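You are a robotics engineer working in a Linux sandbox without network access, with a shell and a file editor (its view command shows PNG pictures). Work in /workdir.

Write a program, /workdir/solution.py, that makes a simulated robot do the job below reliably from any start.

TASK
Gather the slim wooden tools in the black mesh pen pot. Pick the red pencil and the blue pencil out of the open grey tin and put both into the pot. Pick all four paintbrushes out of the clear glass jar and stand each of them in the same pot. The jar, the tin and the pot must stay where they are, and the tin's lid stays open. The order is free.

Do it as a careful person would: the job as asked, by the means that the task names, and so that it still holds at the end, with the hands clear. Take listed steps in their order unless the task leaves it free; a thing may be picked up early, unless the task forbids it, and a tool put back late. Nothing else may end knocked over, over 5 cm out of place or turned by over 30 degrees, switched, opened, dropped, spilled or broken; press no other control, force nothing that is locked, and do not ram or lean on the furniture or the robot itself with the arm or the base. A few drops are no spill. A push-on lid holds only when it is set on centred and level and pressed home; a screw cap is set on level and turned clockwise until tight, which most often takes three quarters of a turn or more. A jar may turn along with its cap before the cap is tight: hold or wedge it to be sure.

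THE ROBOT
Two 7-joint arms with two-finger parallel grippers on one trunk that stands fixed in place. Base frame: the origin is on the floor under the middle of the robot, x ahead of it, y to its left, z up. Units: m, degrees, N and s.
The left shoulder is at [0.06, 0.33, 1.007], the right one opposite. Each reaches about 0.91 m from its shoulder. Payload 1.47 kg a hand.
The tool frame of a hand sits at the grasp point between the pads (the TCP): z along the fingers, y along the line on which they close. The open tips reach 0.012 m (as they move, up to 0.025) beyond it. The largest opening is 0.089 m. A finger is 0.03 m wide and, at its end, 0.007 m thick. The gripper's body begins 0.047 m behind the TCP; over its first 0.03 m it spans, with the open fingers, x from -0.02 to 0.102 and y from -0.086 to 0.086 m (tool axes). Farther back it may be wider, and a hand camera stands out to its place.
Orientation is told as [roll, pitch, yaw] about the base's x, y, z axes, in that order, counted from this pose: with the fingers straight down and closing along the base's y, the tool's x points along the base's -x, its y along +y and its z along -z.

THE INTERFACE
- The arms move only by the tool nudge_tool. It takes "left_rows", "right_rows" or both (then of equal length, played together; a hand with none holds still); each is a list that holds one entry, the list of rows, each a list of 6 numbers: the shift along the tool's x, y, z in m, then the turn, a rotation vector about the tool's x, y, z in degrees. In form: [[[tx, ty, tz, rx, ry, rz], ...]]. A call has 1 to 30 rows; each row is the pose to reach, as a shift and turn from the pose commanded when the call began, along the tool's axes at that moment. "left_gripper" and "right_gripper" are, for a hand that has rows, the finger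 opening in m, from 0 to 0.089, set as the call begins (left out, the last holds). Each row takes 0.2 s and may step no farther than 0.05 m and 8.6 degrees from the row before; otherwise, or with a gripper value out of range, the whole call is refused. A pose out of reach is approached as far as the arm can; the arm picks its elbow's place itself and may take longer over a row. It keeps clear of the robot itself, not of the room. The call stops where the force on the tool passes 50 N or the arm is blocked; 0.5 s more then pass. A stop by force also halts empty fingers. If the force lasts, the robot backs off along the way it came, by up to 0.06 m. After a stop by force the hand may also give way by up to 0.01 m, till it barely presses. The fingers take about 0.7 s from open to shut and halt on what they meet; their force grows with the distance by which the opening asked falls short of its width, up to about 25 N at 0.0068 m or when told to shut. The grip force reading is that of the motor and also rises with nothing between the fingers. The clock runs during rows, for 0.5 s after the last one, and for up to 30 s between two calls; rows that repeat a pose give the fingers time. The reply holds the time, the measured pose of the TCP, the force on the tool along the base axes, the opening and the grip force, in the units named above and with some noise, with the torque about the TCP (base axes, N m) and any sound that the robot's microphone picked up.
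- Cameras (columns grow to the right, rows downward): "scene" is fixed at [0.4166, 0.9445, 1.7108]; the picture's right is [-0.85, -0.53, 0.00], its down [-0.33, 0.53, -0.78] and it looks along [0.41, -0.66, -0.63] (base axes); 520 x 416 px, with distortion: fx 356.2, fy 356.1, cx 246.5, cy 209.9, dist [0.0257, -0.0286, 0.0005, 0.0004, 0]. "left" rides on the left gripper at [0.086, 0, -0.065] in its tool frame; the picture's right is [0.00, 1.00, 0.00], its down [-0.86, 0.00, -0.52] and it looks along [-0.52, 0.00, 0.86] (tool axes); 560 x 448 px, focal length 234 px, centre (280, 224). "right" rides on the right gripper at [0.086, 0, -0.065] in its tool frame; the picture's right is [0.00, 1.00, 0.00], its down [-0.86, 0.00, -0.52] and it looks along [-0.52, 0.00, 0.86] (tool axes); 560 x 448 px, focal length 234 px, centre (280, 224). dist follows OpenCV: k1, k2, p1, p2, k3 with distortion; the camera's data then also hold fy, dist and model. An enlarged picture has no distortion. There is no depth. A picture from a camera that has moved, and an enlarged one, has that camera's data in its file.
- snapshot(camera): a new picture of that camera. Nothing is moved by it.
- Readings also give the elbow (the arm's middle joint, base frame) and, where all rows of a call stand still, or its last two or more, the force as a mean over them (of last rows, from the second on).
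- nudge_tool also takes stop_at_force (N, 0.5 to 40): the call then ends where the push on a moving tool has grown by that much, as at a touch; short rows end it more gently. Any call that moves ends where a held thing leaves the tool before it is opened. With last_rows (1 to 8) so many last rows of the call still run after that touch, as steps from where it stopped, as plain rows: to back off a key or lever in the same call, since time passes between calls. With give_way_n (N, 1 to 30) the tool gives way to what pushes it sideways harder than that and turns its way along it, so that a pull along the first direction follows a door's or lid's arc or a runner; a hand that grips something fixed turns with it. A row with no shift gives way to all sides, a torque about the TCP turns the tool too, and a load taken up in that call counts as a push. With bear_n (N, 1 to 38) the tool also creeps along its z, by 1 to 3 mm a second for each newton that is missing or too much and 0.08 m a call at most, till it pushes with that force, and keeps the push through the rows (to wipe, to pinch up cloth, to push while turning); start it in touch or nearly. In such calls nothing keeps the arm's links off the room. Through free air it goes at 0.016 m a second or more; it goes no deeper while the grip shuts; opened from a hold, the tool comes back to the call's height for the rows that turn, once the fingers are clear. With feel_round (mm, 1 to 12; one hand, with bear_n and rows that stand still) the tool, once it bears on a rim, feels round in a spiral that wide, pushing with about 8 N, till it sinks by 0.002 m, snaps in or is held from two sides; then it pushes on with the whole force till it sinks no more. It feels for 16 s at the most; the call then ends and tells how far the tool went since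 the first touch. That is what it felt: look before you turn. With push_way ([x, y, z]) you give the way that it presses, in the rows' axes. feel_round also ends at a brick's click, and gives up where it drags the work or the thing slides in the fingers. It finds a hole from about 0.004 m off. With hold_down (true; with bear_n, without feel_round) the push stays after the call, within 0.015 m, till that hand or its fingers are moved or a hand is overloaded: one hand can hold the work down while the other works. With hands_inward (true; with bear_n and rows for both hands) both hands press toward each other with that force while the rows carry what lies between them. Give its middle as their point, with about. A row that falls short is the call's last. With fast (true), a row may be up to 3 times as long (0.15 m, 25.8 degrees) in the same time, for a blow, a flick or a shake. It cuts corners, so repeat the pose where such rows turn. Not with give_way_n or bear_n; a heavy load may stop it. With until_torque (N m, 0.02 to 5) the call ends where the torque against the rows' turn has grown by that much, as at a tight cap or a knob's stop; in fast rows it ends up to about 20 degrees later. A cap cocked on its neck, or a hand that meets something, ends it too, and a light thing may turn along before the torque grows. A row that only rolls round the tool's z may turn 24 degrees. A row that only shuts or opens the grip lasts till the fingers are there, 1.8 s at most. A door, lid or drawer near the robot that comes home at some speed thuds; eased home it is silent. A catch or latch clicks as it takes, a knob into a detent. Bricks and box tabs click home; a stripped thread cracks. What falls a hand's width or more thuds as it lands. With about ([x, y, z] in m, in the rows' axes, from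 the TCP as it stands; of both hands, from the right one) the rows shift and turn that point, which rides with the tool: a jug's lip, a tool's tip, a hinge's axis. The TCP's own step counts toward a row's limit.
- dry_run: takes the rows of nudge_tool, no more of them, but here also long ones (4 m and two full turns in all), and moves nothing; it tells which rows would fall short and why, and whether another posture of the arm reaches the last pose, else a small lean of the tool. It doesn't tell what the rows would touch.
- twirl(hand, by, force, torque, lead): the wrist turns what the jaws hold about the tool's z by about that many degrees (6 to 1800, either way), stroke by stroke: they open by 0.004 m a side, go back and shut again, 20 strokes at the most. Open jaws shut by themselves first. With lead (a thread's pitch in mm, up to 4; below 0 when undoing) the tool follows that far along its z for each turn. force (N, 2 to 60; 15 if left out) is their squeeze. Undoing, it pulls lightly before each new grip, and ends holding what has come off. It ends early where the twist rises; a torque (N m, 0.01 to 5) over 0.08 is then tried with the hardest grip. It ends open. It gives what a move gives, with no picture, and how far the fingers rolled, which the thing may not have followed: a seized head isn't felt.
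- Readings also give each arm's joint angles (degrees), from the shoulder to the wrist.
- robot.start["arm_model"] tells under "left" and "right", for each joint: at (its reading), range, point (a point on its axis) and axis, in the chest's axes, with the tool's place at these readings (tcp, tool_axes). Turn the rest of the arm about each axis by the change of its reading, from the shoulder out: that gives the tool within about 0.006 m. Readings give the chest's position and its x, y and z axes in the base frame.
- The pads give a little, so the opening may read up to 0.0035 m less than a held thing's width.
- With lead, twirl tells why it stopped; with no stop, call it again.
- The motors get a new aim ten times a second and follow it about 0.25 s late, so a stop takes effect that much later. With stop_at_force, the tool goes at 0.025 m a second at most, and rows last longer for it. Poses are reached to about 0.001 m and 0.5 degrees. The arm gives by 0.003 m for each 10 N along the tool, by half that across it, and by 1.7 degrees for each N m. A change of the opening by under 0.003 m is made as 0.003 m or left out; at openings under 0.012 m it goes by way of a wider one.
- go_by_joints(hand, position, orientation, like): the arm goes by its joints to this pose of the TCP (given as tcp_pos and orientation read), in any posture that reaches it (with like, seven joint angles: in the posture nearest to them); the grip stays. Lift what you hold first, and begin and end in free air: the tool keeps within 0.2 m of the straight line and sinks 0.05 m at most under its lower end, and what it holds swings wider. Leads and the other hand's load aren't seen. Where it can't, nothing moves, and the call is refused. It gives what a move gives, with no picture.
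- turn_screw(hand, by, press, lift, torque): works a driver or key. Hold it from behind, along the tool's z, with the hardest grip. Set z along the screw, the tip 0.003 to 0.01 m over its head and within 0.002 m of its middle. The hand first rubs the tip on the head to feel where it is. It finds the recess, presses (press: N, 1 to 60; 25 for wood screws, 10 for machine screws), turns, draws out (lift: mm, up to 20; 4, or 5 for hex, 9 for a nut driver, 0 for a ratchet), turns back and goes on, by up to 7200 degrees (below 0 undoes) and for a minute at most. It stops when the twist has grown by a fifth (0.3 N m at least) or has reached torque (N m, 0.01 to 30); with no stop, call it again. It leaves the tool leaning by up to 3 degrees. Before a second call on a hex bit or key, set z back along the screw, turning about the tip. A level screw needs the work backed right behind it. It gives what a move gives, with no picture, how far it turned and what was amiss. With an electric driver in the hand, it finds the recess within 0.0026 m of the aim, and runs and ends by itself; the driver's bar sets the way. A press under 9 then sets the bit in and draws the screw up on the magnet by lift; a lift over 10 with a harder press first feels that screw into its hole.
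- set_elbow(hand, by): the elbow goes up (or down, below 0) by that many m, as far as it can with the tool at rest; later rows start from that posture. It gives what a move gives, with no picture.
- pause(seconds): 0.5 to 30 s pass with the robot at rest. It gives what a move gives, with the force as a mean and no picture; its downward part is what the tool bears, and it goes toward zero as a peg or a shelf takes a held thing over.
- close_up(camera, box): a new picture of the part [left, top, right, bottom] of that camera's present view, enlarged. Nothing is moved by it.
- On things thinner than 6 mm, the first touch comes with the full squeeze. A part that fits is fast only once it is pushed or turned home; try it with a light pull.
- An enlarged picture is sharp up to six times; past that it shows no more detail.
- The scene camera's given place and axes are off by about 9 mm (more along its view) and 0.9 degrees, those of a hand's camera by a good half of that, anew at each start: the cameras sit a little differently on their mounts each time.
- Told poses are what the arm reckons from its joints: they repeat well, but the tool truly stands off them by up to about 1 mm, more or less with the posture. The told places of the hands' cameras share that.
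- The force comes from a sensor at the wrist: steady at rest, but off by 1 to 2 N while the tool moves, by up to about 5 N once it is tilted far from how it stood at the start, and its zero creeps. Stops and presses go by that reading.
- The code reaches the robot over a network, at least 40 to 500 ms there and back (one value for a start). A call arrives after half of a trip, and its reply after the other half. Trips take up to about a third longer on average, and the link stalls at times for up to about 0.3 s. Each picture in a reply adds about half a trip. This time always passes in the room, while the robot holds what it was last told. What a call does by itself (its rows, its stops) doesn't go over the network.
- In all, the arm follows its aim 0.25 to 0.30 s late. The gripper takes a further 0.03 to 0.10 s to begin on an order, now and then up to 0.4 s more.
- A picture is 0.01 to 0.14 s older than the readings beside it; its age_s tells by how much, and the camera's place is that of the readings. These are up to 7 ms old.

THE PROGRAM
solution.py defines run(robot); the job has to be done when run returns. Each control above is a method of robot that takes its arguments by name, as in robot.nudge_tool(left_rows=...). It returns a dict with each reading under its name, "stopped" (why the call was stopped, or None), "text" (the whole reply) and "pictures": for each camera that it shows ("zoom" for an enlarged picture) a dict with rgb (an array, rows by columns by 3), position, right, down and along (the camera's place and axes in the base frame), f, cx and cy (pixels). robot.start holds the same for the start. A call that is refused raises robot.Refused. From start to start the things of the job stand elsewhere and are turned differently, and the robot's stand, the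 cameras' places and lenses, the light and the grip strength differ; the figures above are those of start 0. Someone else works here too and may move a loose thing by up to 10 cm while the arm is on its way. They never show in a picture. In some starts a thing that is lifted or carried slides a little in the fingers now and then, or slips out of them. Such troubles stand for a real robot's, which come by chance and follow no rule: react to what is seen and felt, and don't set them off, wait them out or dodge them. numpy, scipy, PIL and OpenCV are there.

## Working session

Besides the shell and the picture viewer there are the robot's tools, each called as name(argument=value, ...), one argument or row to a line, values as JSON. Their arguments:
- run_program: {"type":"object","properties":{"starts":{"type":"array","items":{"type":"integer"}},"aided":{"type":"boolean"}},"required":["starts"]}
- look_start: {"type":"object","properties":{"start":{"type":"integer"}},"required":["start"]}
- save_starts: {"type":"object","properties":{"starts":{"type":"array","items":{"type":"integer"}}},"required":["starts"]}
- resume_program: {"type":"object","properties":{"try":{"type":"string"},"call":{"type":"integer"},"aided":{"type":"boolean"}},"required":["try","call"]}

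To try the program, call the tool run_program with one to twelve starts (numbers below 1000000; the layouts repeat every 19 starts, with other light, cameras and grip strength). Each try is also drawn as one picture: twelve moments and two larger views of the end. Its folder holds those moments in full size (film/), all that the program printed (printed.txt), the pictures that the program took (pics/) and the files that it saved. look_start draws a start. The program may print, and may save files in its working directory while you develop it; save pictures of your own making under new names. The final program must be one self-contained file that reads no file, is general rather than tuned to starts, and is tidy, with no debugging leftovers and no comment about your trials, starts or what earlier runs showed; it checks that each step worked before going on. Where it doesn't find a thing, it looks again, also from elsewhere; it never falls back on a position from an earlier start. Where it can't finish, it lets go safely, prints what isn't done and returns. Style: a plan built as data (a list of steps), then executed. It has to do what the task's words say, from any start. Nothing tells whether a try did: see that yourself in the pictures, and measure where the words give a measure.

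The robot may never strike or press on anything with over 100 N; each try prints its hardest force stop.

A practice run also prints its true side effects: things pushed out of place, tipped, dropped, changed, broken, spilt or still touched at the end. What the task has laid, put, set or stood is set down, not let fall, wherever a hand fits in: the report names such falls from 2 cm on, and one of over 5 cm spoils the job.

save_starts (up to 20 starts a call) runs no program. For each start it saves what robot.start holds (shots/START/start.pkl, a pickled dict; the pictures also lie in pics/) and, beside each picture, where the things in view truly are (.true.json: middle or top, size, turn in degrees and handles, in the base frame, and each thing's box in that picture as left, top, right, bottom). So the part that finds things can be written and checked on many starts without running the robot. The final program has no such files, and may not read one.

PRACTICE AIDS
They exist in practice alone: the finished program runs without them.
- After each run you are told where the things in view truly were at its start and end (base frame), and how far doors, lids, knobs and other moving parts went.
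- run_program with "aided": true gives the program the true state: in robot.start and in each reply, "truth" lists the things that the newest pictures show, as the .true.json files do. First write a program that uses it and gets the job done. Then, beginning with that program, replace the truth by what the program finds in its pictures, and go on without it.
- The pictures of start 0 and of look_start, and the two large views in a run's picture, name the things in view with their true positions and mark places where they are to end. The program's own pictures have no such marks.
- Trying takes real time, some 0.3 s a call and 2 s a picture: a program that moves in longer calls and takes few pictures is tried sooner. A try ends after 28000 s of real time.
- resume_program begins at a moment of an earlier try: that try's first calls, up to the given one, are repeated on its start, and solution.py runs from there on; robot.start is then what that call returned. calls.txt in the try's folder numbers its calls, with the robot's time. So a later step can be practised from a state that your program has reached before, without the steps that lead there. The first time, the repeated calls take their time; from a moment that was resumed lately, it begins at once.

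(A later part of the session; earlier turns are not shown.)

```bash
cd /workdir && wc -l src/* && cat src/00_head.py src/10_geometry.py src/20_world.py
```

```text
   12 src/00_head.py
  162 src/10_geometry.py
  219 src/20_world.py
  182 src/30_hand.py
  207 src/40_picture.py
  162 src/50_find.py
  185 src/55_sticks.py
  211 src/60_choose.py
  357 src/70_job.py
 1697 total
"""Gathers the pencils from the tin and the paintbrushes from the jar in the pen pot."""

import copy
import itertools
from dataclasses import dataclass, replace
from functools import cached_property

import cv2
import numpy as np
from scipy import ndimage, optimize
from scipy.spatial.transform import Rotation

# ---------------------------------------------------------------- geometry

UP = np.array([0.0, 0.0, 1.0])
FINGERS_DOWN = np.diag([-1.0, 1.0, -1.0])


def unit(v):
    v = np.asarray(v, float)
    return v / np.linalg.norm(v, axis=-1, keepdims=True)


def length(v):
    return np.linalg.norm(v, axis=-1)


def level(azimuth):
    """Horizontal unit vector at this azimuth (degrees)."""
    a = np.radians(azimuth)
    return np.stack([np.cos(a), np.sin(a), np.zeros_like(a)], -1)


def azimuth_of(v):
    return np.degrees(np.arctan2(v[..., 1], v[..., 0]))


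def turn(axis, degrees):
    return Rotation.from_rotvec(unit(axis) * np.radians(degrees)).as_matrix()


def angle_between(a, b):
    return np.degrees(np.arccos(np.clip(unit(a) @ unit(b), -1, 1)))


def across(axis):
    """Two unit vectors square to the axis and to each other."""
    u = unit(np.cross(axis, UP if abs(axis[2]) < 0.9 else [1.0, 0.0, 0.0]))
    return u, np.cross(axis, u)


def line(a, b, spacing):
    return np.linspace(a, b, int(np.ceil(np.linalg.norm(np.subtract(b, a)) / spacing)) + 1)


def ring(centre, radius, count):
    return centre + radius * level(np.arange(count) * 360.0 / count)


def pose(position, axes):
    T = np.eye(4)
    T[:3, :3], T[:3, 3] = axes, position
    return T


def frame(position, y, z):
    """Pose with its z axis along z and its y axis as near to y as can be."""
    z = unit(z)
    x = unit(np.cross(y, z))
    return pose(position, np.column_stack([x, np.cross(z, x), z]))


def shifted(T, by):
    return pose(T[:3, 3] + by, T[:3, :3])


def carry(T, points):
    return points @ T[:3, :3].T + T[:3, 3]


def step_between(A, B):
    """Shift (m) and turn (degrees) from pose A to pose B, in A's axes."""
    D = np.linalg.inv(A) @ B
    return np.r_[D[:3, 3], Rotation.from_matrix(D[:3, :3]).as_rotvec(degrees=True)]


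def stepped(A, step):
    return A @ pose(step[:3], Rotation.from_rotvec(step[3:], degrees=True).as_matrix())


def straight(waypoints, shift=0.02, angle=6.0):
    """Poses on straight lines through the waypoints, without the first one."""
    path = []
    for A, B in zip(waypoints, waypoints[1:]):
        step = step_between(A, B)
        n = int(max(1, np.ceil(length(step[:3]) / shift), np.ceil(length(step[3:]) / angle)))
        path += [stepped(A, step * (i + 1) / n) for i in range(n)]
    return path


def pointing(position, heading, tilt, spin=0.0):
    """Fingers tilted from straight down toward the heading; at spin 0 the camera is on top."""
    axes = turn(UP, heading) @ turn([0, 1, 0], -tilt) @ FINGERS_DOWN @ turn(UP, 180 + spin)
    return pose(position, axes)


class Kinematics:
    """One arm's joints, for foreseeing which poses it reaches and where its links go."""

    EASY = np.radians([15, 0, 0, 70, 0, 50, 0])
    WEIGHT = np.array([0.4, 0.3, 1.0, 0.1, 0.6, 0.1, 0.25])

    def __init__(self, start, hand):
        model = start["arm_model"][hand]
        chest = pose(start["chest position"], np.transpose(start["chest axes"]))
        self.axes = unit(model["axis"]) @ chest[:3, :3].T
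        self.points = carry(chest, np.array(model["point"]))
        self.at = np.radians(model["at"])
        self.low, self.high = np.radians(np.transpose(model["range"]) + [[6], [-6]])
        self.low[3] = np.radians(26)   # the arm never stretches out fully
        _, y, z = model["tool_axes"]
        self.tool = chest @ frame(model["tcp"], y, z)
        self.shoulder = self.points[0]

    def plain(self, q):
        """The shoulder holds the upper arm in any place by two sets of angles; this is the plainer one."""
        half_turn = np.pi * np.sign(q[0] - q[2])
        twin = np.r_[q[0] - half_turn, -q[1], q[2] + half_turn, q[3:]]
        return min(q, twin, key=lambda angles: length(angles - self.EASY))

    def forward(self, q):
        """Tool poses, joint points and joint axes for an array of postures."""
        R, t = np.broadcast_to(np.eye(3), (len(q), 3, 3)), np.zeros((len(q), 3))
        points, axes = [], []
        for axis, point, by in zip(self.axes, self.points, (q - self.at).T):
            points.append(R @ point + t)
            axes.append(R @ axis)
            R = R @ Rotation.from_rotvec(by[:, None] * axis).as_matrix()
            t = points[-1] - R @ point
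        T = np.tile(np.eye(4), (len(q), 1, 1))
        T[:, :3, :3], T[:, :3, 3] = R @ self.tool[:3, :3], R @ self.tool[:3, 3] + t
        return T, np.stack(points, 1), np.stack(axes, 1)

    def solve(self, goals, q, rounds, relax=0.0):
        """Postures near q for the goal poses, and which of them are reached."""
        for i in range(rounds + 1):
            T, points, axes = self.forward(q)
            twist = Rotation.from_matrix(goals[:, :3, :3] @ T[:, :3, :3].transpose(0, 2, 1))
            miss = np.hstack([goals[:, :3, 3] - T[:, :3, 3], 0.3 * twist.as_rotvec()])
            if i == rounds:
                return q, length(miss) < 0.002
            J = np.concatenate([np.cross(axes, T[:, None, :3, 3] - points), 0.3 * axes], 2)
            inverse = J @ np.linalg.inv(J.transpose(0, 2, 1) @ J + 1e-4 * np.eye(6))
            drift = (relax if i < rounds - 4 else 0.0) * self.WEIGHT * (self.EASY - q)
            dq = drift + np.einsum("nij,nj->ni", inverse, miss - np.einsum("nij,ni->nj", J, drift))
            dq /= np.maximum(1, np.abs(dq).max(1, keepdims=True) / 0.35)
            q = np.clip(q + dq, self.low, self.high)

    def postures(self, goals):
        """The easiest posture for each goal pose, and its strain (infinite if out of reach)."""
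        seeds = self.EASY + np.radians([[0, 0, 0, 0, 0, 0, roll] for roll in (-110, 0, 110)])
        goals = np.asarray(goals)
        q, reached = self.solve(np.repeat(goals, len(seeds), 0), np.tile(seeds, (len(goals), 1)), 40, 0.5)
        near_limit = np.maximum(0, 0.35 - np.minimum(q - self.low, self.high - q))
        near_limit[:, 5] = np.maximum(0, 0.55 - q[:, 5])   # a nearly straight wrist may flip over
        strain = (q - self.EASY) ** 2 @ self.WEIGHT + 20 * (near_limit ** 2).sum(1)
        strain = np.where(reached & (q[:, 5] > 0.15), strain, np.inf).reshape(len(goals), -1)
        best = strain.argmin(1) + np.arange(len(goals)) * len(seeds)
        return q[best], strain.min(1)

    def follow(self, q, path):
        """The postures along a short path that begins near posture q, or None if it leaves the reach."""
        postures, reached = self.solve(np.array(path), np.tile(q, (len(path), 1)), 8)
        return postures if reached.all() else None
# ---------------------------------------------------------------- the things and the room they take

POT_RADIUS, POT_HEIGHT, POT_FLOOR = 0.040, 0.098, 0.004
JAR_RADIUS, JAR_HEIGHT = 0.032, 0.150
TIN_DEPTH, TIN_WIDTH, TIN_HEIGHT, TIN_FLOOR = 0.129, 0.189, 0.054, 0.002
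LID_ANGLE, LID_DEPTH, LID_WIDTH, LID_THICKNESS = 105.0, 0.134, 0.193, 0.011
TALLEST = 0.250


@dataclass(frozen=True)
class Kind:
    """A sort of tool. Distances run from its foot, the end that goes down into the pot."""
    name: str
    count: int
    length: float
    radius: float
    profile: tuple   # distances, and the radii there
    paint: tuple     # where the painted shaft begins and ends
    mark: tuple      # the material that tells its ends apart, and where that begins and ends
    grips: tuple     # good places to hold it
    colours: tuple   # each as often as it may occur


PENCIL = Kind("pencil", 2, 0.173, 0.0038, profile=((0.0, 0.159, 0.173), (0.0038, 0.0038, 0.001)),
              paint=(0.023, 0.159), mark=("red", 0.0, 0.009), grips=(0.128, 0.116, 0.140), colours=("red", "blue"))
BRUSH = Kind("brush", 4, 0.225, 0.0044, profile=((0.0, 0.06, 0.14, 0.165, 0.225), (0.0013, 0.0033, 0.0044, 0.0035, 0.0025)),
             paint=(0.0, 0.165), mark=("bristle", 0.197, 0.221), grips=(0.168, 0.155, 0.180),
             colours=("red", "blue", "black") * 2)


@dataclass(frozen=True, eq=False)
class Stick:
    kind: Kind
    colour: str
    foot: np.ndarray
    axis: np.ndarray
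    score: float = 0.0

    def at(self, distance):
        return self.foot + np.multiply.outer(distance, self.axis)

    @property
    def top(self):
        return self.at(self.kind.length)

    @property
    def middle(self):
        return self.at(self.kind.length / 2)

    @property
    def name(self):
        return f"{self.colour} {self.kind.name}"

    def moved(self, T):
        return replace(self, foot=carry(T, self.foot), axis=T[:3, :3] @ self.axis)

    def balls(self):
        along = line(0.0, self.kind.length, 0.006)
        return np.column_stack([self.at(along), np.interp(along, *self.kind.profile)])

    def distance(self, points):
        """From the points to its surface."""
        along = np.clip((points - self.foot) @ self.axis, 0, self.kind.length)
        return length(points - self.at(along)) - np.interp(along, *self.kind.profile)

    def stands_in(self, base, radius, height):
        """Whether it reaches from low inside this vessel up through its mouth."""
        ends = sorted([self.foot, self.top], key=lambda end: end[2])
        low, way = ends[0] - base, unit(ends[1] - ends[0])
        if way[2] < 0.5 or low[2] > height / 2:
            return False
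        return max(length(low[:2]), length((low + way * (height - low[2]) / way[2])[:2])) < radius + 0.008


def balls(centres, radius):
    centres = np.reshape(centres, (-1, 3))
    return np.column_stack([centres, np.full(len(centres), radius)])


def lattice(xs, ys, zs):
    return np.stack(np.meshgrid(xs, ys, zs, indexing="ij"), -1)


def fingertip(opening):
    """How far the tips reach beyond the TCP; the fingers swing on parallel links."""
    return np.sqrt(0.055 ** 2 - (opening / 2 - 0.009) ** 2) - 0.030


def hand_balls(opening):
    """The gripper as balls in its tool frame."""
    y, z = opening / 2, fingertip(opening)
    knuckle = [[0, y + 0.014, z - 0.050], [0, y + 0.027, z - 0.062], [0, y + 0.045, z - 0.068], [0, 0.046, -0.075]]
    half = np.vstack([
        balls(lattice(np.linspace(-0.0125, 0.0125, 5), [y + 0.0035], z - np.linspace(0.0035, 0.0375, 7)), 0.0035),
        balls(lattice([-0.004, 0.004], [y + 0.0085], z - np.linspace(0.015, 0.040, 4)), 0.005),
        balls(lattice([-0.008, 0, 0.008], [y + 0.009], [z - 0.046, z - 0.060]), 0.007),
        *[balls(line(a, b, 0.007), 0.007) for a, b in zip(knuckle, knuckle[1:])],
        balls(lattice([-0.011, 0.003, 0.017], [0.008, 0.025, 0.041], [-0.056]), 0.011),
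        balls(lattice([0.002], [0.008, 0.027], [-0.075]), 0.027),
        balls(lattice([0.0], [0.018], [-0.100, -0.125]), 0.037),
        balls([0, 0.045, -0.163], 0.012)])
    middle = np.vstack([
        balls([[-0.042, 0, -0.090], [-0.042, 0, -0.107], [0.089, 0, -0.080]], 0.021),
        balls(line([0.035, 0, -0.120], [0.075, 0, -0.093], 0.016), 0.010),
        balls(line([0, 0, -0.160], [0, 0, -0.270], 0.03), 0.042)])
    return np.vstack([half, half * [1, -1, 1, 1], middle])


def placed(poses, shape):
    """The balls of a shape at each of the poses."""
    poses = np.asarray(poses)
    centres = shape[:, :3] @ poses[:, :3, :3].transpose(0, 2, 1) + poses[:, None, :3, 3]
    return np.concatenate([centres, np.broadcast_to(shape[:, 3:], centres.shape[:2] + (1,))], 2)


def arm_balls(kinematics, postures):
    """Upper arm, forearm and wrist as balls for each posture."""
    points = kinematics.forward(postures)[1]
    shoulder, elbow, wrist, flange = (points[:, None, i] for i in (0, 3, 4, 6))
    t = np.linspace(0, 1, 6)[:, None]
    centres = np.concatenate([shoulder + t * (elbow - shoulder), elbow + t * (wrist - elbow), (wrist + flange) / 2], 1)
    radii = np.r_[np.full(7, 0.080), np.full(5, 0.065), 0.040]
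    return np.concatenate([centres, np.broadcast_to(radii[:, None], centres.shape[:2] + (1,))], 2)


def box_distance(offsets, half):
    beyond = np.abs(offsets) - half
    return length(np.maximum(beyond, 0)) + np.minimum(beyond.max(-1), 0)


def tube_distance(points, base, radius, height, wall):
    out = length(points[..., :2] - base[:2]) - radius + wall / 2
    return box_distance(np.stack([out, points[..., 2] - base[2] - height / 2], -1), [wall / 2, height / 2])


def lid_pose(tin):
    """The middle of the lid's open side: z runs up the lid, x toward its back."""
    hinge = pose([TIN_DEPTH / 2, 0, TIN_HEIGHT], turn([0, 1, 0], LID_ANGLE - 90))
    return tin @ hinge @ pose([-0.0075, 0, LID_DEPTH / 2], np.eye(3))


def walls_distance(points, depth, width, height):
    """From points to a rectangle of thin walls that reach this far up and down from it."""
    outline = box_distance(points[..., :2], [depth / 2, width / 2])
    return box_distance(np.stack([outline, points[..., 2]], -1), [0.001, height])


def tin_distance(points, tin):
    on_lid = carry(np.linalg.inv(lid_pose(tin)), points)[..., ::-1] - LID_THICKNESS / 2 * UP
    plate = box_distance(on_lid - LID_THICKNESS / 2 * UP, [LID_DEPTH / 2, LID_WIDTH / 2, 0.001])
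    lips = walls_distance(on_lid, LID_DEPTH + 0.002, LID_WIDTH, LID_THICKNESS / 2)
    walls = walls_distance(carry(np.linalg.inv(tin), points), TIN_DEPTH, TIN_WIDTH, TIN_HEIGHT + 0.001)
    return np.minimum(walls, np.minimum(plate, lips))


@dataclass
class World:
    """What is known to stand on the table. The tin's x axis points to its hinge."""
    table: float = None
    pot: np.ndarray = None
    jar: np.ndarray = None
    tin: np.ndarray = None
    sticks: tuple = ()

    def room(self, shapes, table=True):
        """The least free distance around each set of balls."""
        points, gaps = shapes[..., :3], [np.ones(shapes.shape[:-1])]
        if table:
            gaps.append(points[..., 2] - self.table)
        if self.pot is not None:
            gaps.append(tube_distance(points, self.pot, POT_RADIUS, POT_HEIGHT, 0.003))
        if self.jar is not None:
            gaps.append(tube_distance(points, self.jar, JAR_RADIUS, JAR_HEIGHT, 0.003))
        if self.tin is not None:
            gaps.append(tin_distance(points, self.tin))
        gaps += [stick.distance(points) for stick in self.sticks]
        return (np.min(gaps, 0) - shapes[..., 3]).min(-1)

    def near(self, point, reach):
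        """The part of the world that comes within this reach of a point."""
        def within(**part):
            return World(**part).room(balls(point, 0.0), table=False) < reach
        vessels = {name: getattr(self, name) for name in ("pot", "jar", "tin") if within(**{name: getattr(self, name)})}
        return World(self.table, sticks=tuple(s for s in self.sticks if within(sticks=[s])), **vessels)

    def over_tin(self, point):
        return box_distance(carry(np.linalg.inv(self.tin), point)[:2], [TIN_DEPTH / 2, TIN_WIDTH / 2]) < 0

    def floor(self, point):
        """The height of what lies under a point."""
        return self.table + TIN_FLOOR * self.over_tin(point)

    def in_pot(self, stick):
        return stick.stands_in(self.pot, POT_RADIUS, POT_HEIGHT)

    def in_jar(self, stick):
        return stick.stands_in(self.jar, JAR_RADIUS, JAR_HEIGHT)

    def astray(self, stick):
        return not (self.in_pot(stick) or self.in_jar(stick))

    def outside(self, kind, colours):
        """The sticks of this kind and these colours that are not in the pot."""
        return [s for s in self.sticks if s.kind is kind and s.colour in colours and not self.in_pot(s)]

    def without(self, *gone):
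        return replace(self, sticks=tuple(s for s in self.sticks if s not in gone))

    def plus(self, *new):
        return replace(self, sticks=self.sticks + new)

    @property
    def potted(self):
        return [s for s in self.sticks if self.in_pot(s)]

    def with_pot_at(self, base):
        """The pot takes along what stands in it."""
        shift = pose(base - self.pot, np.eye(3))
        return replace(self.without(*self.potted), pot=base).plus(*[s.moved(shift) for s in self.potted])
```

```bash
cd /workdir && cat src/30_hand.py src/40_picture.py
```

```text
# ---------------------------------------------------------------- moving a hand

MARGIN = 0.02
LEADS = sorted(itertools.product((0.0, 0.03, 0.07, 0.11, 0.16, 0.22), (0.0, 0.05, 0.11)), key=sum)   # up, back


class Trouble(Exception):
    """A step did not go as planned."""


class Hand:
    """One arm with its gripper and its camera."""

    def __init__(self, robot, name):
        self.robot, self.name, self.other = robot, name, None
        self.side = 1 if name == "left" else -1
        self.kinematics = Kinematics(robot.start, name)
        self.held = None
        self.read(robot.start)
        self.aim = self.pose
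        first = robot.start["pictures"][name]
        self.mount = np.linalg.inv(self.pose) @ camera_pose(first)
        self.lens = first["f"], first["cx"], first["cy"], first["rgb"].shape[1], first["rgb"].shape[0]
        self.mount_error, self.cast = np.eye(4), np.zeros(3, np.float32)

    def read(self, reply):
        axes = Rotation.from_euler("xyz", reply[f"{self.name}_orientation"], degrees=True).as_matrix()
        self.pose = pose(reply[f"{self.name}_tcp_pos"], axes @ FINGERS_DOWN)
        self.posture = self.kinematics.plain(np.radians(reply[f"{self.name}_joint angles"]))
        self.opening = reply[f"{self.name}_finger_gap"]

    def shape(self):
        """The gripper and what it holds, as balls in the tool frame."""
        return np.vstack([hand_balls(self.opening)] + ([self.held.balls()] if self.held else []))

    def body(self):
        """Arm, gripper and load where they are now."""
        return np.vstack([placed([self.pose], self.shape())[0], arm_balls(self.kinematics, self.posture[None])[0]])

    def play(self, path, opening=None, **options):
        """Goes through the poses, one to a row; returns why it was stopped, if it was."""
        if opening is not None:
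            options[f"{self.name}_gripper"] = float(opening)
        for first in range(0, len(path), 20):
            part = path[first:first + 20]
            options[f"{self.name}_rows"] = [[step_between(self.aim, T).tolist() for T in part]]
            reply = self.robot.nudge_tool(**options)
            options.pop(f"{self.name}_gripper", None)
            self.read(reply)
            log("play", self, reply, part[-1])
            miss = step_between(part[-1], self.pose)
            if reply["stopped"] or length(miss[:3]) > 0.005 or length(miss[3:]) > 3:
                self.aim = self.pose
                return reply["stopped"] or "fell short"
            self.aim = stepped(part[-1], 0.3 * miss)
        return None

    def set_opening(self, opening):
        self.play([self.aim] * 5, opening)

    def room_from_other(self, poses, postures):
        """Free distance to the other arm at each pose."""
        shape, other = self.shape(), self.other.body()
        own = np.concatenate([placed(poses, shape[(shape[:, 3] > 0.006) | (np.arange(len(shape)) % 4 == 0)]),
                              arm_balls(self.kinematics, postures)], 1)
        other = other[(other[:, 3] > 0.015) | (np.arange(len(other)) % 6 == 0)]
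        return (length(own[:, :, None, :3] - other[:, :3]) - own[:, :, None, 3] - other[:, 3]).min((1, 2))

    def room(self, world, poses, postures):
        """Free distance around hand, load and arm at each pose."""
        hand, arm = placed(poses, self.shape()), arm_balls(self.kinematics, postures)
        return np.minimum(world.room(hand), world.room(arm[:, 7:]))

    def can_go(self, reach, goal):
        """Whether the arm gets from a planned pose to the goal in a straight line."""
        return self.kinematics.follow(reach.posture, straight([reach.pose, goal])) is not None

    def leads(self, world, open_air, start, posture):
        """Straight ways from a pose up and back into the open air: (poses, postures), the shortest first."""
        home = unit((self.kinematics.shoulder - start[:3, 3]) * [1, 1, 0])
        needed = min(self.room(world, [start], posture[None])[0] - 0.003, MARGIN)
        for up, back in LEADS:
            path = straight([start, shifted(start, up * UP + back * home)])
            if open_air.room(placed(path[-1:], self.shape()))[0] >= MARGIN:
                postures = self.kinematics.follow(posture, path)
                if postures is not None and self.room(world, path, postures).min() >= needed:
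                    yield path, postures

    def route(self, world, goal, posture):
        """A clear path to the goal, or None. Where it can, it crosses above anything that may have been moved."""
        for above in (POT_HEIGHT + 0.005 if self.held else TALLEST - MARGIN, 0.0):
            open_air = replace(world, table=world.table + above)
            outs, ins = (list(itertools.islice(self.leads(world, open_air, *end), 6))
                         for end in ((self.aim, self.posture), (goal, posture)))
            for i, j in sorted(itertools.product(range(len(outs)), range(len(ins))), key=sum):
                (rise, rising), (sink, sinking) = outs[i], ins[j]
                swinging = line(rising[-1], sinking[-1], 0.05)
                swing = list(self.kinematics.forward(swinging)[0])
                path, postures = rise + swing + sink[::-1], np.vstack([rising, swinging, sinking[::-1]])
                if (self.room(open_air, swing, swinging).min() >= MARGIN
                        and self.room_from_other(path[::2], postures[::2]).min() >= MARGIN):
                    return paced([self.aim] + path + [goal], *((0.02, 6.0) if self.held else (0.04, 8.0)))
        return None

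    def raise_elbow(self):
        """The elbow sags as the arm moves; the plans count on its being up."""
        (easy,), _ = self.kinematics.postures([self.pose])
        wanted, now = self.kinematics.forward(np.array([easy, self.posture]))[1][:, 3, 2]
        if wanted - now > 0.015:
            reply = self.robot.set_elbow(hand=self.name, by=float(wanted - now))
            self.read(reply)
            log("play", self, reply, self.aim)

    def try_travel(self, world, goal):
        """Goes to the goal if there is a clear way; tells whether there was."""
        self.raise_elbow()
        (posture,), (strain,) = self.kinematics.postures([goal])
        path = self.route(world, goal, posture) if np.isfinite(strain) else None
        if path is None:
            return False
        if self.play(path + [goal]):
            raise Trouble(f"the {self.name} hand was stopped on its way")
        self.raise_elbow()
        return True

    def travel(self, world, goal):
        if not self.try_travel(world, goal):
            log("noroute", self, world, goal)
            raise Trouble(f"there is no clear way for the {self.name} hand")

    def go_straight(self, goal, shift=0.02, **options):
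        stopped = self.play(straight([self.aim, goal], shift) + [goal], **options)
        if stopped:
            raise Trouble(f"the {self.name} hand was stopped on its way")

    @property
    def camera(self):
        return self.pose @ self.mount @ self.mount_error

    def faces(self, target):
        """Whether the target is well inside the camera's view."""
        return angle_between(target - self.camera[:3, 3], self.camera[:3, 2]) < 35

    def camera_at(self, target, azimuth, elevation, distance, spin):
        """The tool pose from which the camera sees the target clear of the fingers."""
        sight = level(azimuth) * np.cos(np.radians(elevation)) - UP * np.sin(np.radians(elevation))
        axes = pointing(target, azimuth, 90 - elevation, spin)[:3, :3] @ turn([0, 1, 0], 18)
        return pose(target - distance * sight - axes @ self.mount[:3, 3], axes)

    def go_and_see(self, world, target, azimuth, elevation, distance):
        """Takes the camera as near to this view of the target as it can; tells whether it did."""
        changes = list(itertools.product((0, -15, 15, -30, 30), (0, 12, 24), (0, 0.06), range(-135, 181, 45)))
        goals = np.array([self.camera_at(target, azimuth + a, elevation + e, distance + d, spin)
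                          for a, e, d, spin in changes])
        postures, strain = self.kinematics.postures(goals)
        cost = strain + np.abs(changes)[:, :3] @ [0.1, 0.1, 15] + 0.3 * length(postures - self.posture)
        cost[np.minimum(self.room(world, goals, postures), self.room_from_other(goals, postures)) < 0.03] = np.inf
        return any(self.try_travel(world, goals[i]) for i in np.argsort(cost)[:12] if np.isfinite(cost[i]))

    def picture(self, points=None):
        """A new picture, enlarged to the part that shows the points if any are given."""
        if points is None:
            return Picture(self.robot.snapshot(camera=self.name)["pictures"][self.name], self, 0.4)
        f, cx, cy, width, height = self.lens
        seen = carry(np.linalg.inv(self.camera), points)
        pixels = f * seen[:, :2] / np.maximum(seen[:, 2:], 0.01) + [cx, cy]
        size = np.array([width, height])
        half = size / 2 * np.clip(1.1 * (np.ptp(pixels, axis=0) / size).max(), 0.2, 1)
        centre = np.clip((pixels.min(0) + pixels.max(0)) / 2, half, size - half)
        box = np.r_[centre - half, centre + half].round().tolist()
        return Picture(self.robot.close_up(camera=self.name, box=box)["pictures"]["zoom"], self, seen[:, 2].mean())


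def paced(path, shift, angle):
    """The path in evenly spread rows no longer than this, without its first pose."""
    steps = [step_between(A, B) for A, B in zip(path, path[1:])]
    marks = np.cumsum([0] + [max(length(s[:3]) / shift, length(s[3:]) / angle, 1e-6) for s in steps])
    rows = []
    for mark in np.linspace(0, marks[-1], int(np.ceil(marks[-1])) + 1)[1:]:
        i = min(np.searchsorted(marks, mark), len(steps)) - 1
        rows.append(stepped(path[i], steps[i] * (mark - marks[i]) / (marks[i + 1] - marks[i])))
    return rows
# ---------------------------------------------------------------- pictures

def camera_pose(data):
    return frame(data["position"], data["down"], data["along"])


def smooth(image, sigma):
    return cv2.GaussianBlur(image, (0, 0), sigma)


class Picture:
    """A hand camera's picture, which knows where the robot itself is in the way."""

    def __init__(self, data, hand, distance):
        self.rgb, self.hand, self.range = data["rgb"], hand, distance
        self.told = camera_pose(data)
        self.f, self.centre = data["f"], np.array([data["cx"], data["cy"]]) - 0.5
        self.taken = np.zeros(self.rgb.shape[:2], np.uint8)
        self.robot = np.vstack([placed([hand.pose], hand_balls(hand.opening))[0],
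                                placed([hand.other.pose], hand_balls(hand.other.opening))[0],
                                arm_balls(hand.other.kinematics, hand.other.posture[None])[0]])
        log("picture", self)

    @property
    def camera(self):
        return self.told @ self.hand.mount_error

    def project(self, points):
        """Pixels of the points, and their distances along the view."""
        camera = self.camera
        seen = (points - camera[:3, 3]) @ camera[:3, :3]
        depth = np.maximum(seen[..., 2], 1e-3)
        return self.f * seen[..., :2] / depth[..., None] + self.centre, depth

    def rays(self, pixels):
        """Lines of sight in the camera's own axes, scaled to unit depth."""
        flat = (pixels - self.centre) / self.f
        return np.concatenate([flat, np.ones_like(flat[..., :1])], -1)

    def coarse_rays(self):
        height, width = self.rgb.shape[:2]
        return self.rays(np.stack(np.meshgrid(np.arange(0, width, 4), np.arange(0, height, 4)), -1) + 1.5)

    @cached_property
    def free_depth(self):
        """How far each coarse pixel sees before it meets the robot."""
        sight = unit(self.coarse_rays())
        depth = np.full(sight.shape[:2], 9.0)
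        for centre, radius in zip(carry(np.linalg.inv(self.camera), self.robot[:, :3]), self.robot[:, 3] + 0.002):
            far = length(centre)
            if far > radius + 0.012:
                covered = sight @ centre > np.sqrt(far ** 2 - radius ** 2)
                depth[covered] = np.minimum(depth[covered], (far - radius / 2) * sight[covered, 2])
        return depth

    def shows(self, points):
        """Which of the points are inside the picture, and neither behind the robot nor explained."""
        pixels, depth = self.project(points)
        size = np.array(self.rgb.shape[1::-1])
        inside = ((pixels > 1) & (pixels < size - 2)).all(-1) & (depth > 0.03)
        u, v = np.moveaxis(np.clip(pixels + 0.5, 0, size - 1).astype(int), -1, 0)
        return inside & (depth < self.free_depth[v // 4, u // 4]) & (self.taken[v, u] == 0)

    def apart_from(self, stick):
        """The same picture with the pixels of a known stick set aside."""
        maps, rest, cover = self.maps, copy.copy(self), np.zeros_like(self.taken)
        along = line(0.0, stick.kind.length, 0.001)
        pixels, depth = self.project(stick.at(along))
        radii = (np.interp(along, *stick.kind.profile) + 0.001) * self.f / np.maximum(depth, 0.03) + 0.5
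        for pixel, radius in zip(np.clip(pixels, -999, 9999).round().astype(int), radii.round().astype(int)):
            cv2.circle(cover, pixel.tolist(), int(radius), 1, -1)
        rest.taken, rest.maps = self.taken | cover, {**maps, stick.colour: maps[stick.colour] * (1 - cover)}
        return rest

    def sample(self, image, points):
        return pick(image, self.project(points)[0])

    @cached_property
    def logs(self):
        """Logarithms of the linear colours."""
        return smooth(2.2 * np.log((self.rgb.astype(np.float32) + 8) / 263), 0.7)

    def thin(self, feature, low, high):
        """From 0 to 1, how far a feature stands out in lines no wider than a tool."""
        size = 2 * int(0.010 * self.f / self.range) + 3
        disc = cv2.getStructuringElement(cv2.MORPH_ELLIPSE, (size, size))
        return ramp(cv2.morphologyEx(feature, cv2.MORPH_TOPHAT, disc), low, high)

    @cached_property
    def maps(self):
        """From 0 to 1, how much each pixel looks like each material."""
        red, green, blue = np.moveaxis(self.logs - self.hand.cast, 2, 0)
        maps = {"red": self.thin(np.maximum(np.minimum(red - 2 * green + blue, red - green), 0), 0.2, 0.8),
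                "blue": self.thin(np.maximum(np.minimum(blue - green, blue - red + 0.6), -0.1), 0.18, 0.5),
                "dark": self.thin(-red, 0.4, 1.4),
                "bristle": self.thin(np.maximum(2 * green - red - blue, 0), 0.15, 0.6),
                "grey": 1 - ramp(np.abs(red - green) + np.abs(green - blue), 0.5, 1.0)}
        painted = cv2.dilate(np.maximum(maps["red"], maps["blue"]), np.ones((3, 3)))
        maps["black"] = maps["dark"] * (1 - painted) * (1 - ramp(red - blue, 0.9, 1.5))
        return maps


def ramp(values, low, high):
    return np.clip((values - low) / (high - low), 0, 1)


def pick(image, pixels):
    """The image's values between its pixels."""
    flat = np.clip(pixels, -9, 9999).reshape(-1, 2).astype(np.float32)
    rows = np.resize(flat, (len(flat) // 1000 + 1, 1000, 2))
    values = cv2.remap(image, rows, None, cv2.INTER_LINEAR, borderMode=cv2.BORDER_REPLICATE)
    return values.reshape((-1,) + image.shape[2:])[:len(flat)].reshape(pixels.shape[:-1] + image.shape[2:])


# ---------------------------------------------------------------- the table and the cameras' true mounts

BENCH = (0.40, 1.10), (-0.60, 0.60)
WOOD_TINT = 0.8


def plan_grid(height, cell, area=BENCH):
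    return lattice(np.arange(*area[0], cell), np.arange(*area[1], cell), [height])[:, :, 0]


def grain_from_above(picture, grid, fine, coarse):
    """The pattern on a level grid as this picture shows it, and where it shows it well."""
    grey = picture.sample(picture.logs.mean(2), grid)
    valid = picture.shows(grid) & (length(grid - picture.camera[:3, 3]) < 0.75)
    return smooth(grey, fine) - smooth(grey, coarse), valid


def rough_table_height(pictures):
    """The height at which the pictures agree best about the table's pattern."""
    def agreement(height):
        views = [grain_from_above(p, plan_grid(height, 0.005), 1.5, 6) for p in pictures]
        signs = np.array([np.tanh(grain / 0.05) * valid for grain, valid in views])
        return (signs.sum(0) ** 2 - (signs ** 2).sum(0)).sum() / (signs ** 2).sum()
    return max(np.arange(0.66, 0.96, 0.01), key=agreement)


def peak_offset(a, b, c):
    return 0.5 * (a - c) / min(a - 2 * b + c, -1e-9)


def table_matches(pictures, height, reach):
    """Pairs of rays to the same spot of the table: (picture, ray, picture, ray)."""
    cell, half = 0.0015, 16
    grid = plan_grid(height, cell)
    views = [grain_from_above(p, grid, 0.8, 7) for p in pictures]
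    span = half + int(reach / cell)
    inner = [ndimage.minimum_filter(valid, 2 * half + 9) for _, valid in views]
    spots = list(itertools.product(range(span, grid.shape[0] - span, 30), range(span, grid.shape[1] - span, 30)))
    matches = []
    for (a, b), (i, j) in itertools.product(itertools.combinations(range(len(pictures)), 2), spots):
        if not (inner[a][i, j] and inner[b][i, j]):
            continue
        patch = views[a][0][i - half:i + half + 1, j - half:j + half + 1]
        fit = cv2.matchTemplate(views[b][0][i - span:i + span + 1, j - span:j + span + 1], patch, cv2.TM_CCOEFF_NORMED)
        u, v = np.unravel_index(fit.argmax(), fit.shape)
        if fit[u, v] < 0.75 or min(u, v) < 2 or max(u, v) > len(fit) - 3:
            continue
        around = fit[u - 2:u + 3, v - 2:v + 3].copy()
        around[1:4, 1:4] = 0
        if around.max() > fit[u, v] - 0.03:
            continue
        shift = np.array([u + peak_offset(*fit[u - 1:u + 2, v]), v + peak_offset(*fit[u, v - 1:v + 2])]) - span + half
        there = grid[i, j] + np.r_[shift * cell, 0]
        matches.append((a, pictures[a].rays(pictures[a].project(grid[i, j])[0]),
                        b, pictures[b].rays(pictures[b].project(there)[0])))
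    return matches


def calibrate(hands, pictures):
    """Corrects the cameras' mounts until all pictures agree about the table; returns its height."""
    spread = np.tile([0.004, 0.004, 0.008] + [0.5] * 3, len(hands))
    guess = np.r_[np.zeros(len(spread)), rough_table_height(pictures)]

    def adopt(values):
        for hand, error in zip(hands, (values[:-1] * spread).reshape(-1, 6)):
            hand.mount_error = stepped(np.eye(4), error)

    def misfit(values):
        adopt(values)
        cameras = np.array([p.camera for p in pictures])
        spots = []
        for index, rays in ((first, first_rays), (second, second_rays)):
            origin, sight = cameras[index, :3, 3], np.einsum("nij,nj->ni", cameras[index, :3, :3], rays)
            spots.append(origin + sight * ((values[-1] - origin[:, 2]) / sight[:, 2])[:, None])
        return np.r_[(spots[0] - spots[1])[:, :2].ravel() / 0.001, values[:-1]]

    for reach, tolerances in ((0.030, (8, 2)), (0.009, (1,))):
        matches = table_matches(pictures, guess[-1], reach)
        if len(matches) < 60:
            raise Trouble("the table's pattern is not recognised")
        first, first_rays, second, second_rays = (np.array(column) for column in zip(*matches))
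        for tolerance in tolerances:
            guess = optimize.least_squares(misfit, guess, loss="cauchy", f_scale=tolerance, x_scale="jac").x
        adopt(guess)
    log("calibration", guess, misfit(guess), spread)
    return guess[-1]


def colour_cast(pictures, table):
    """The tint of a camera, from how the table's wood looks in its pictures."""
    grid = plan_grid(table, 0.01, ((0.55, 0.85), (-0.45, 0.45)))
    red, green, blue = np.vstack([p.sample(p.logs, grid)[p.shows(grid)] for p in pictures]).T
    return np.float32([np.median(red - green) - WOOD_TINT, 0, WOOD_TINT - np.median(green - blue)])
```

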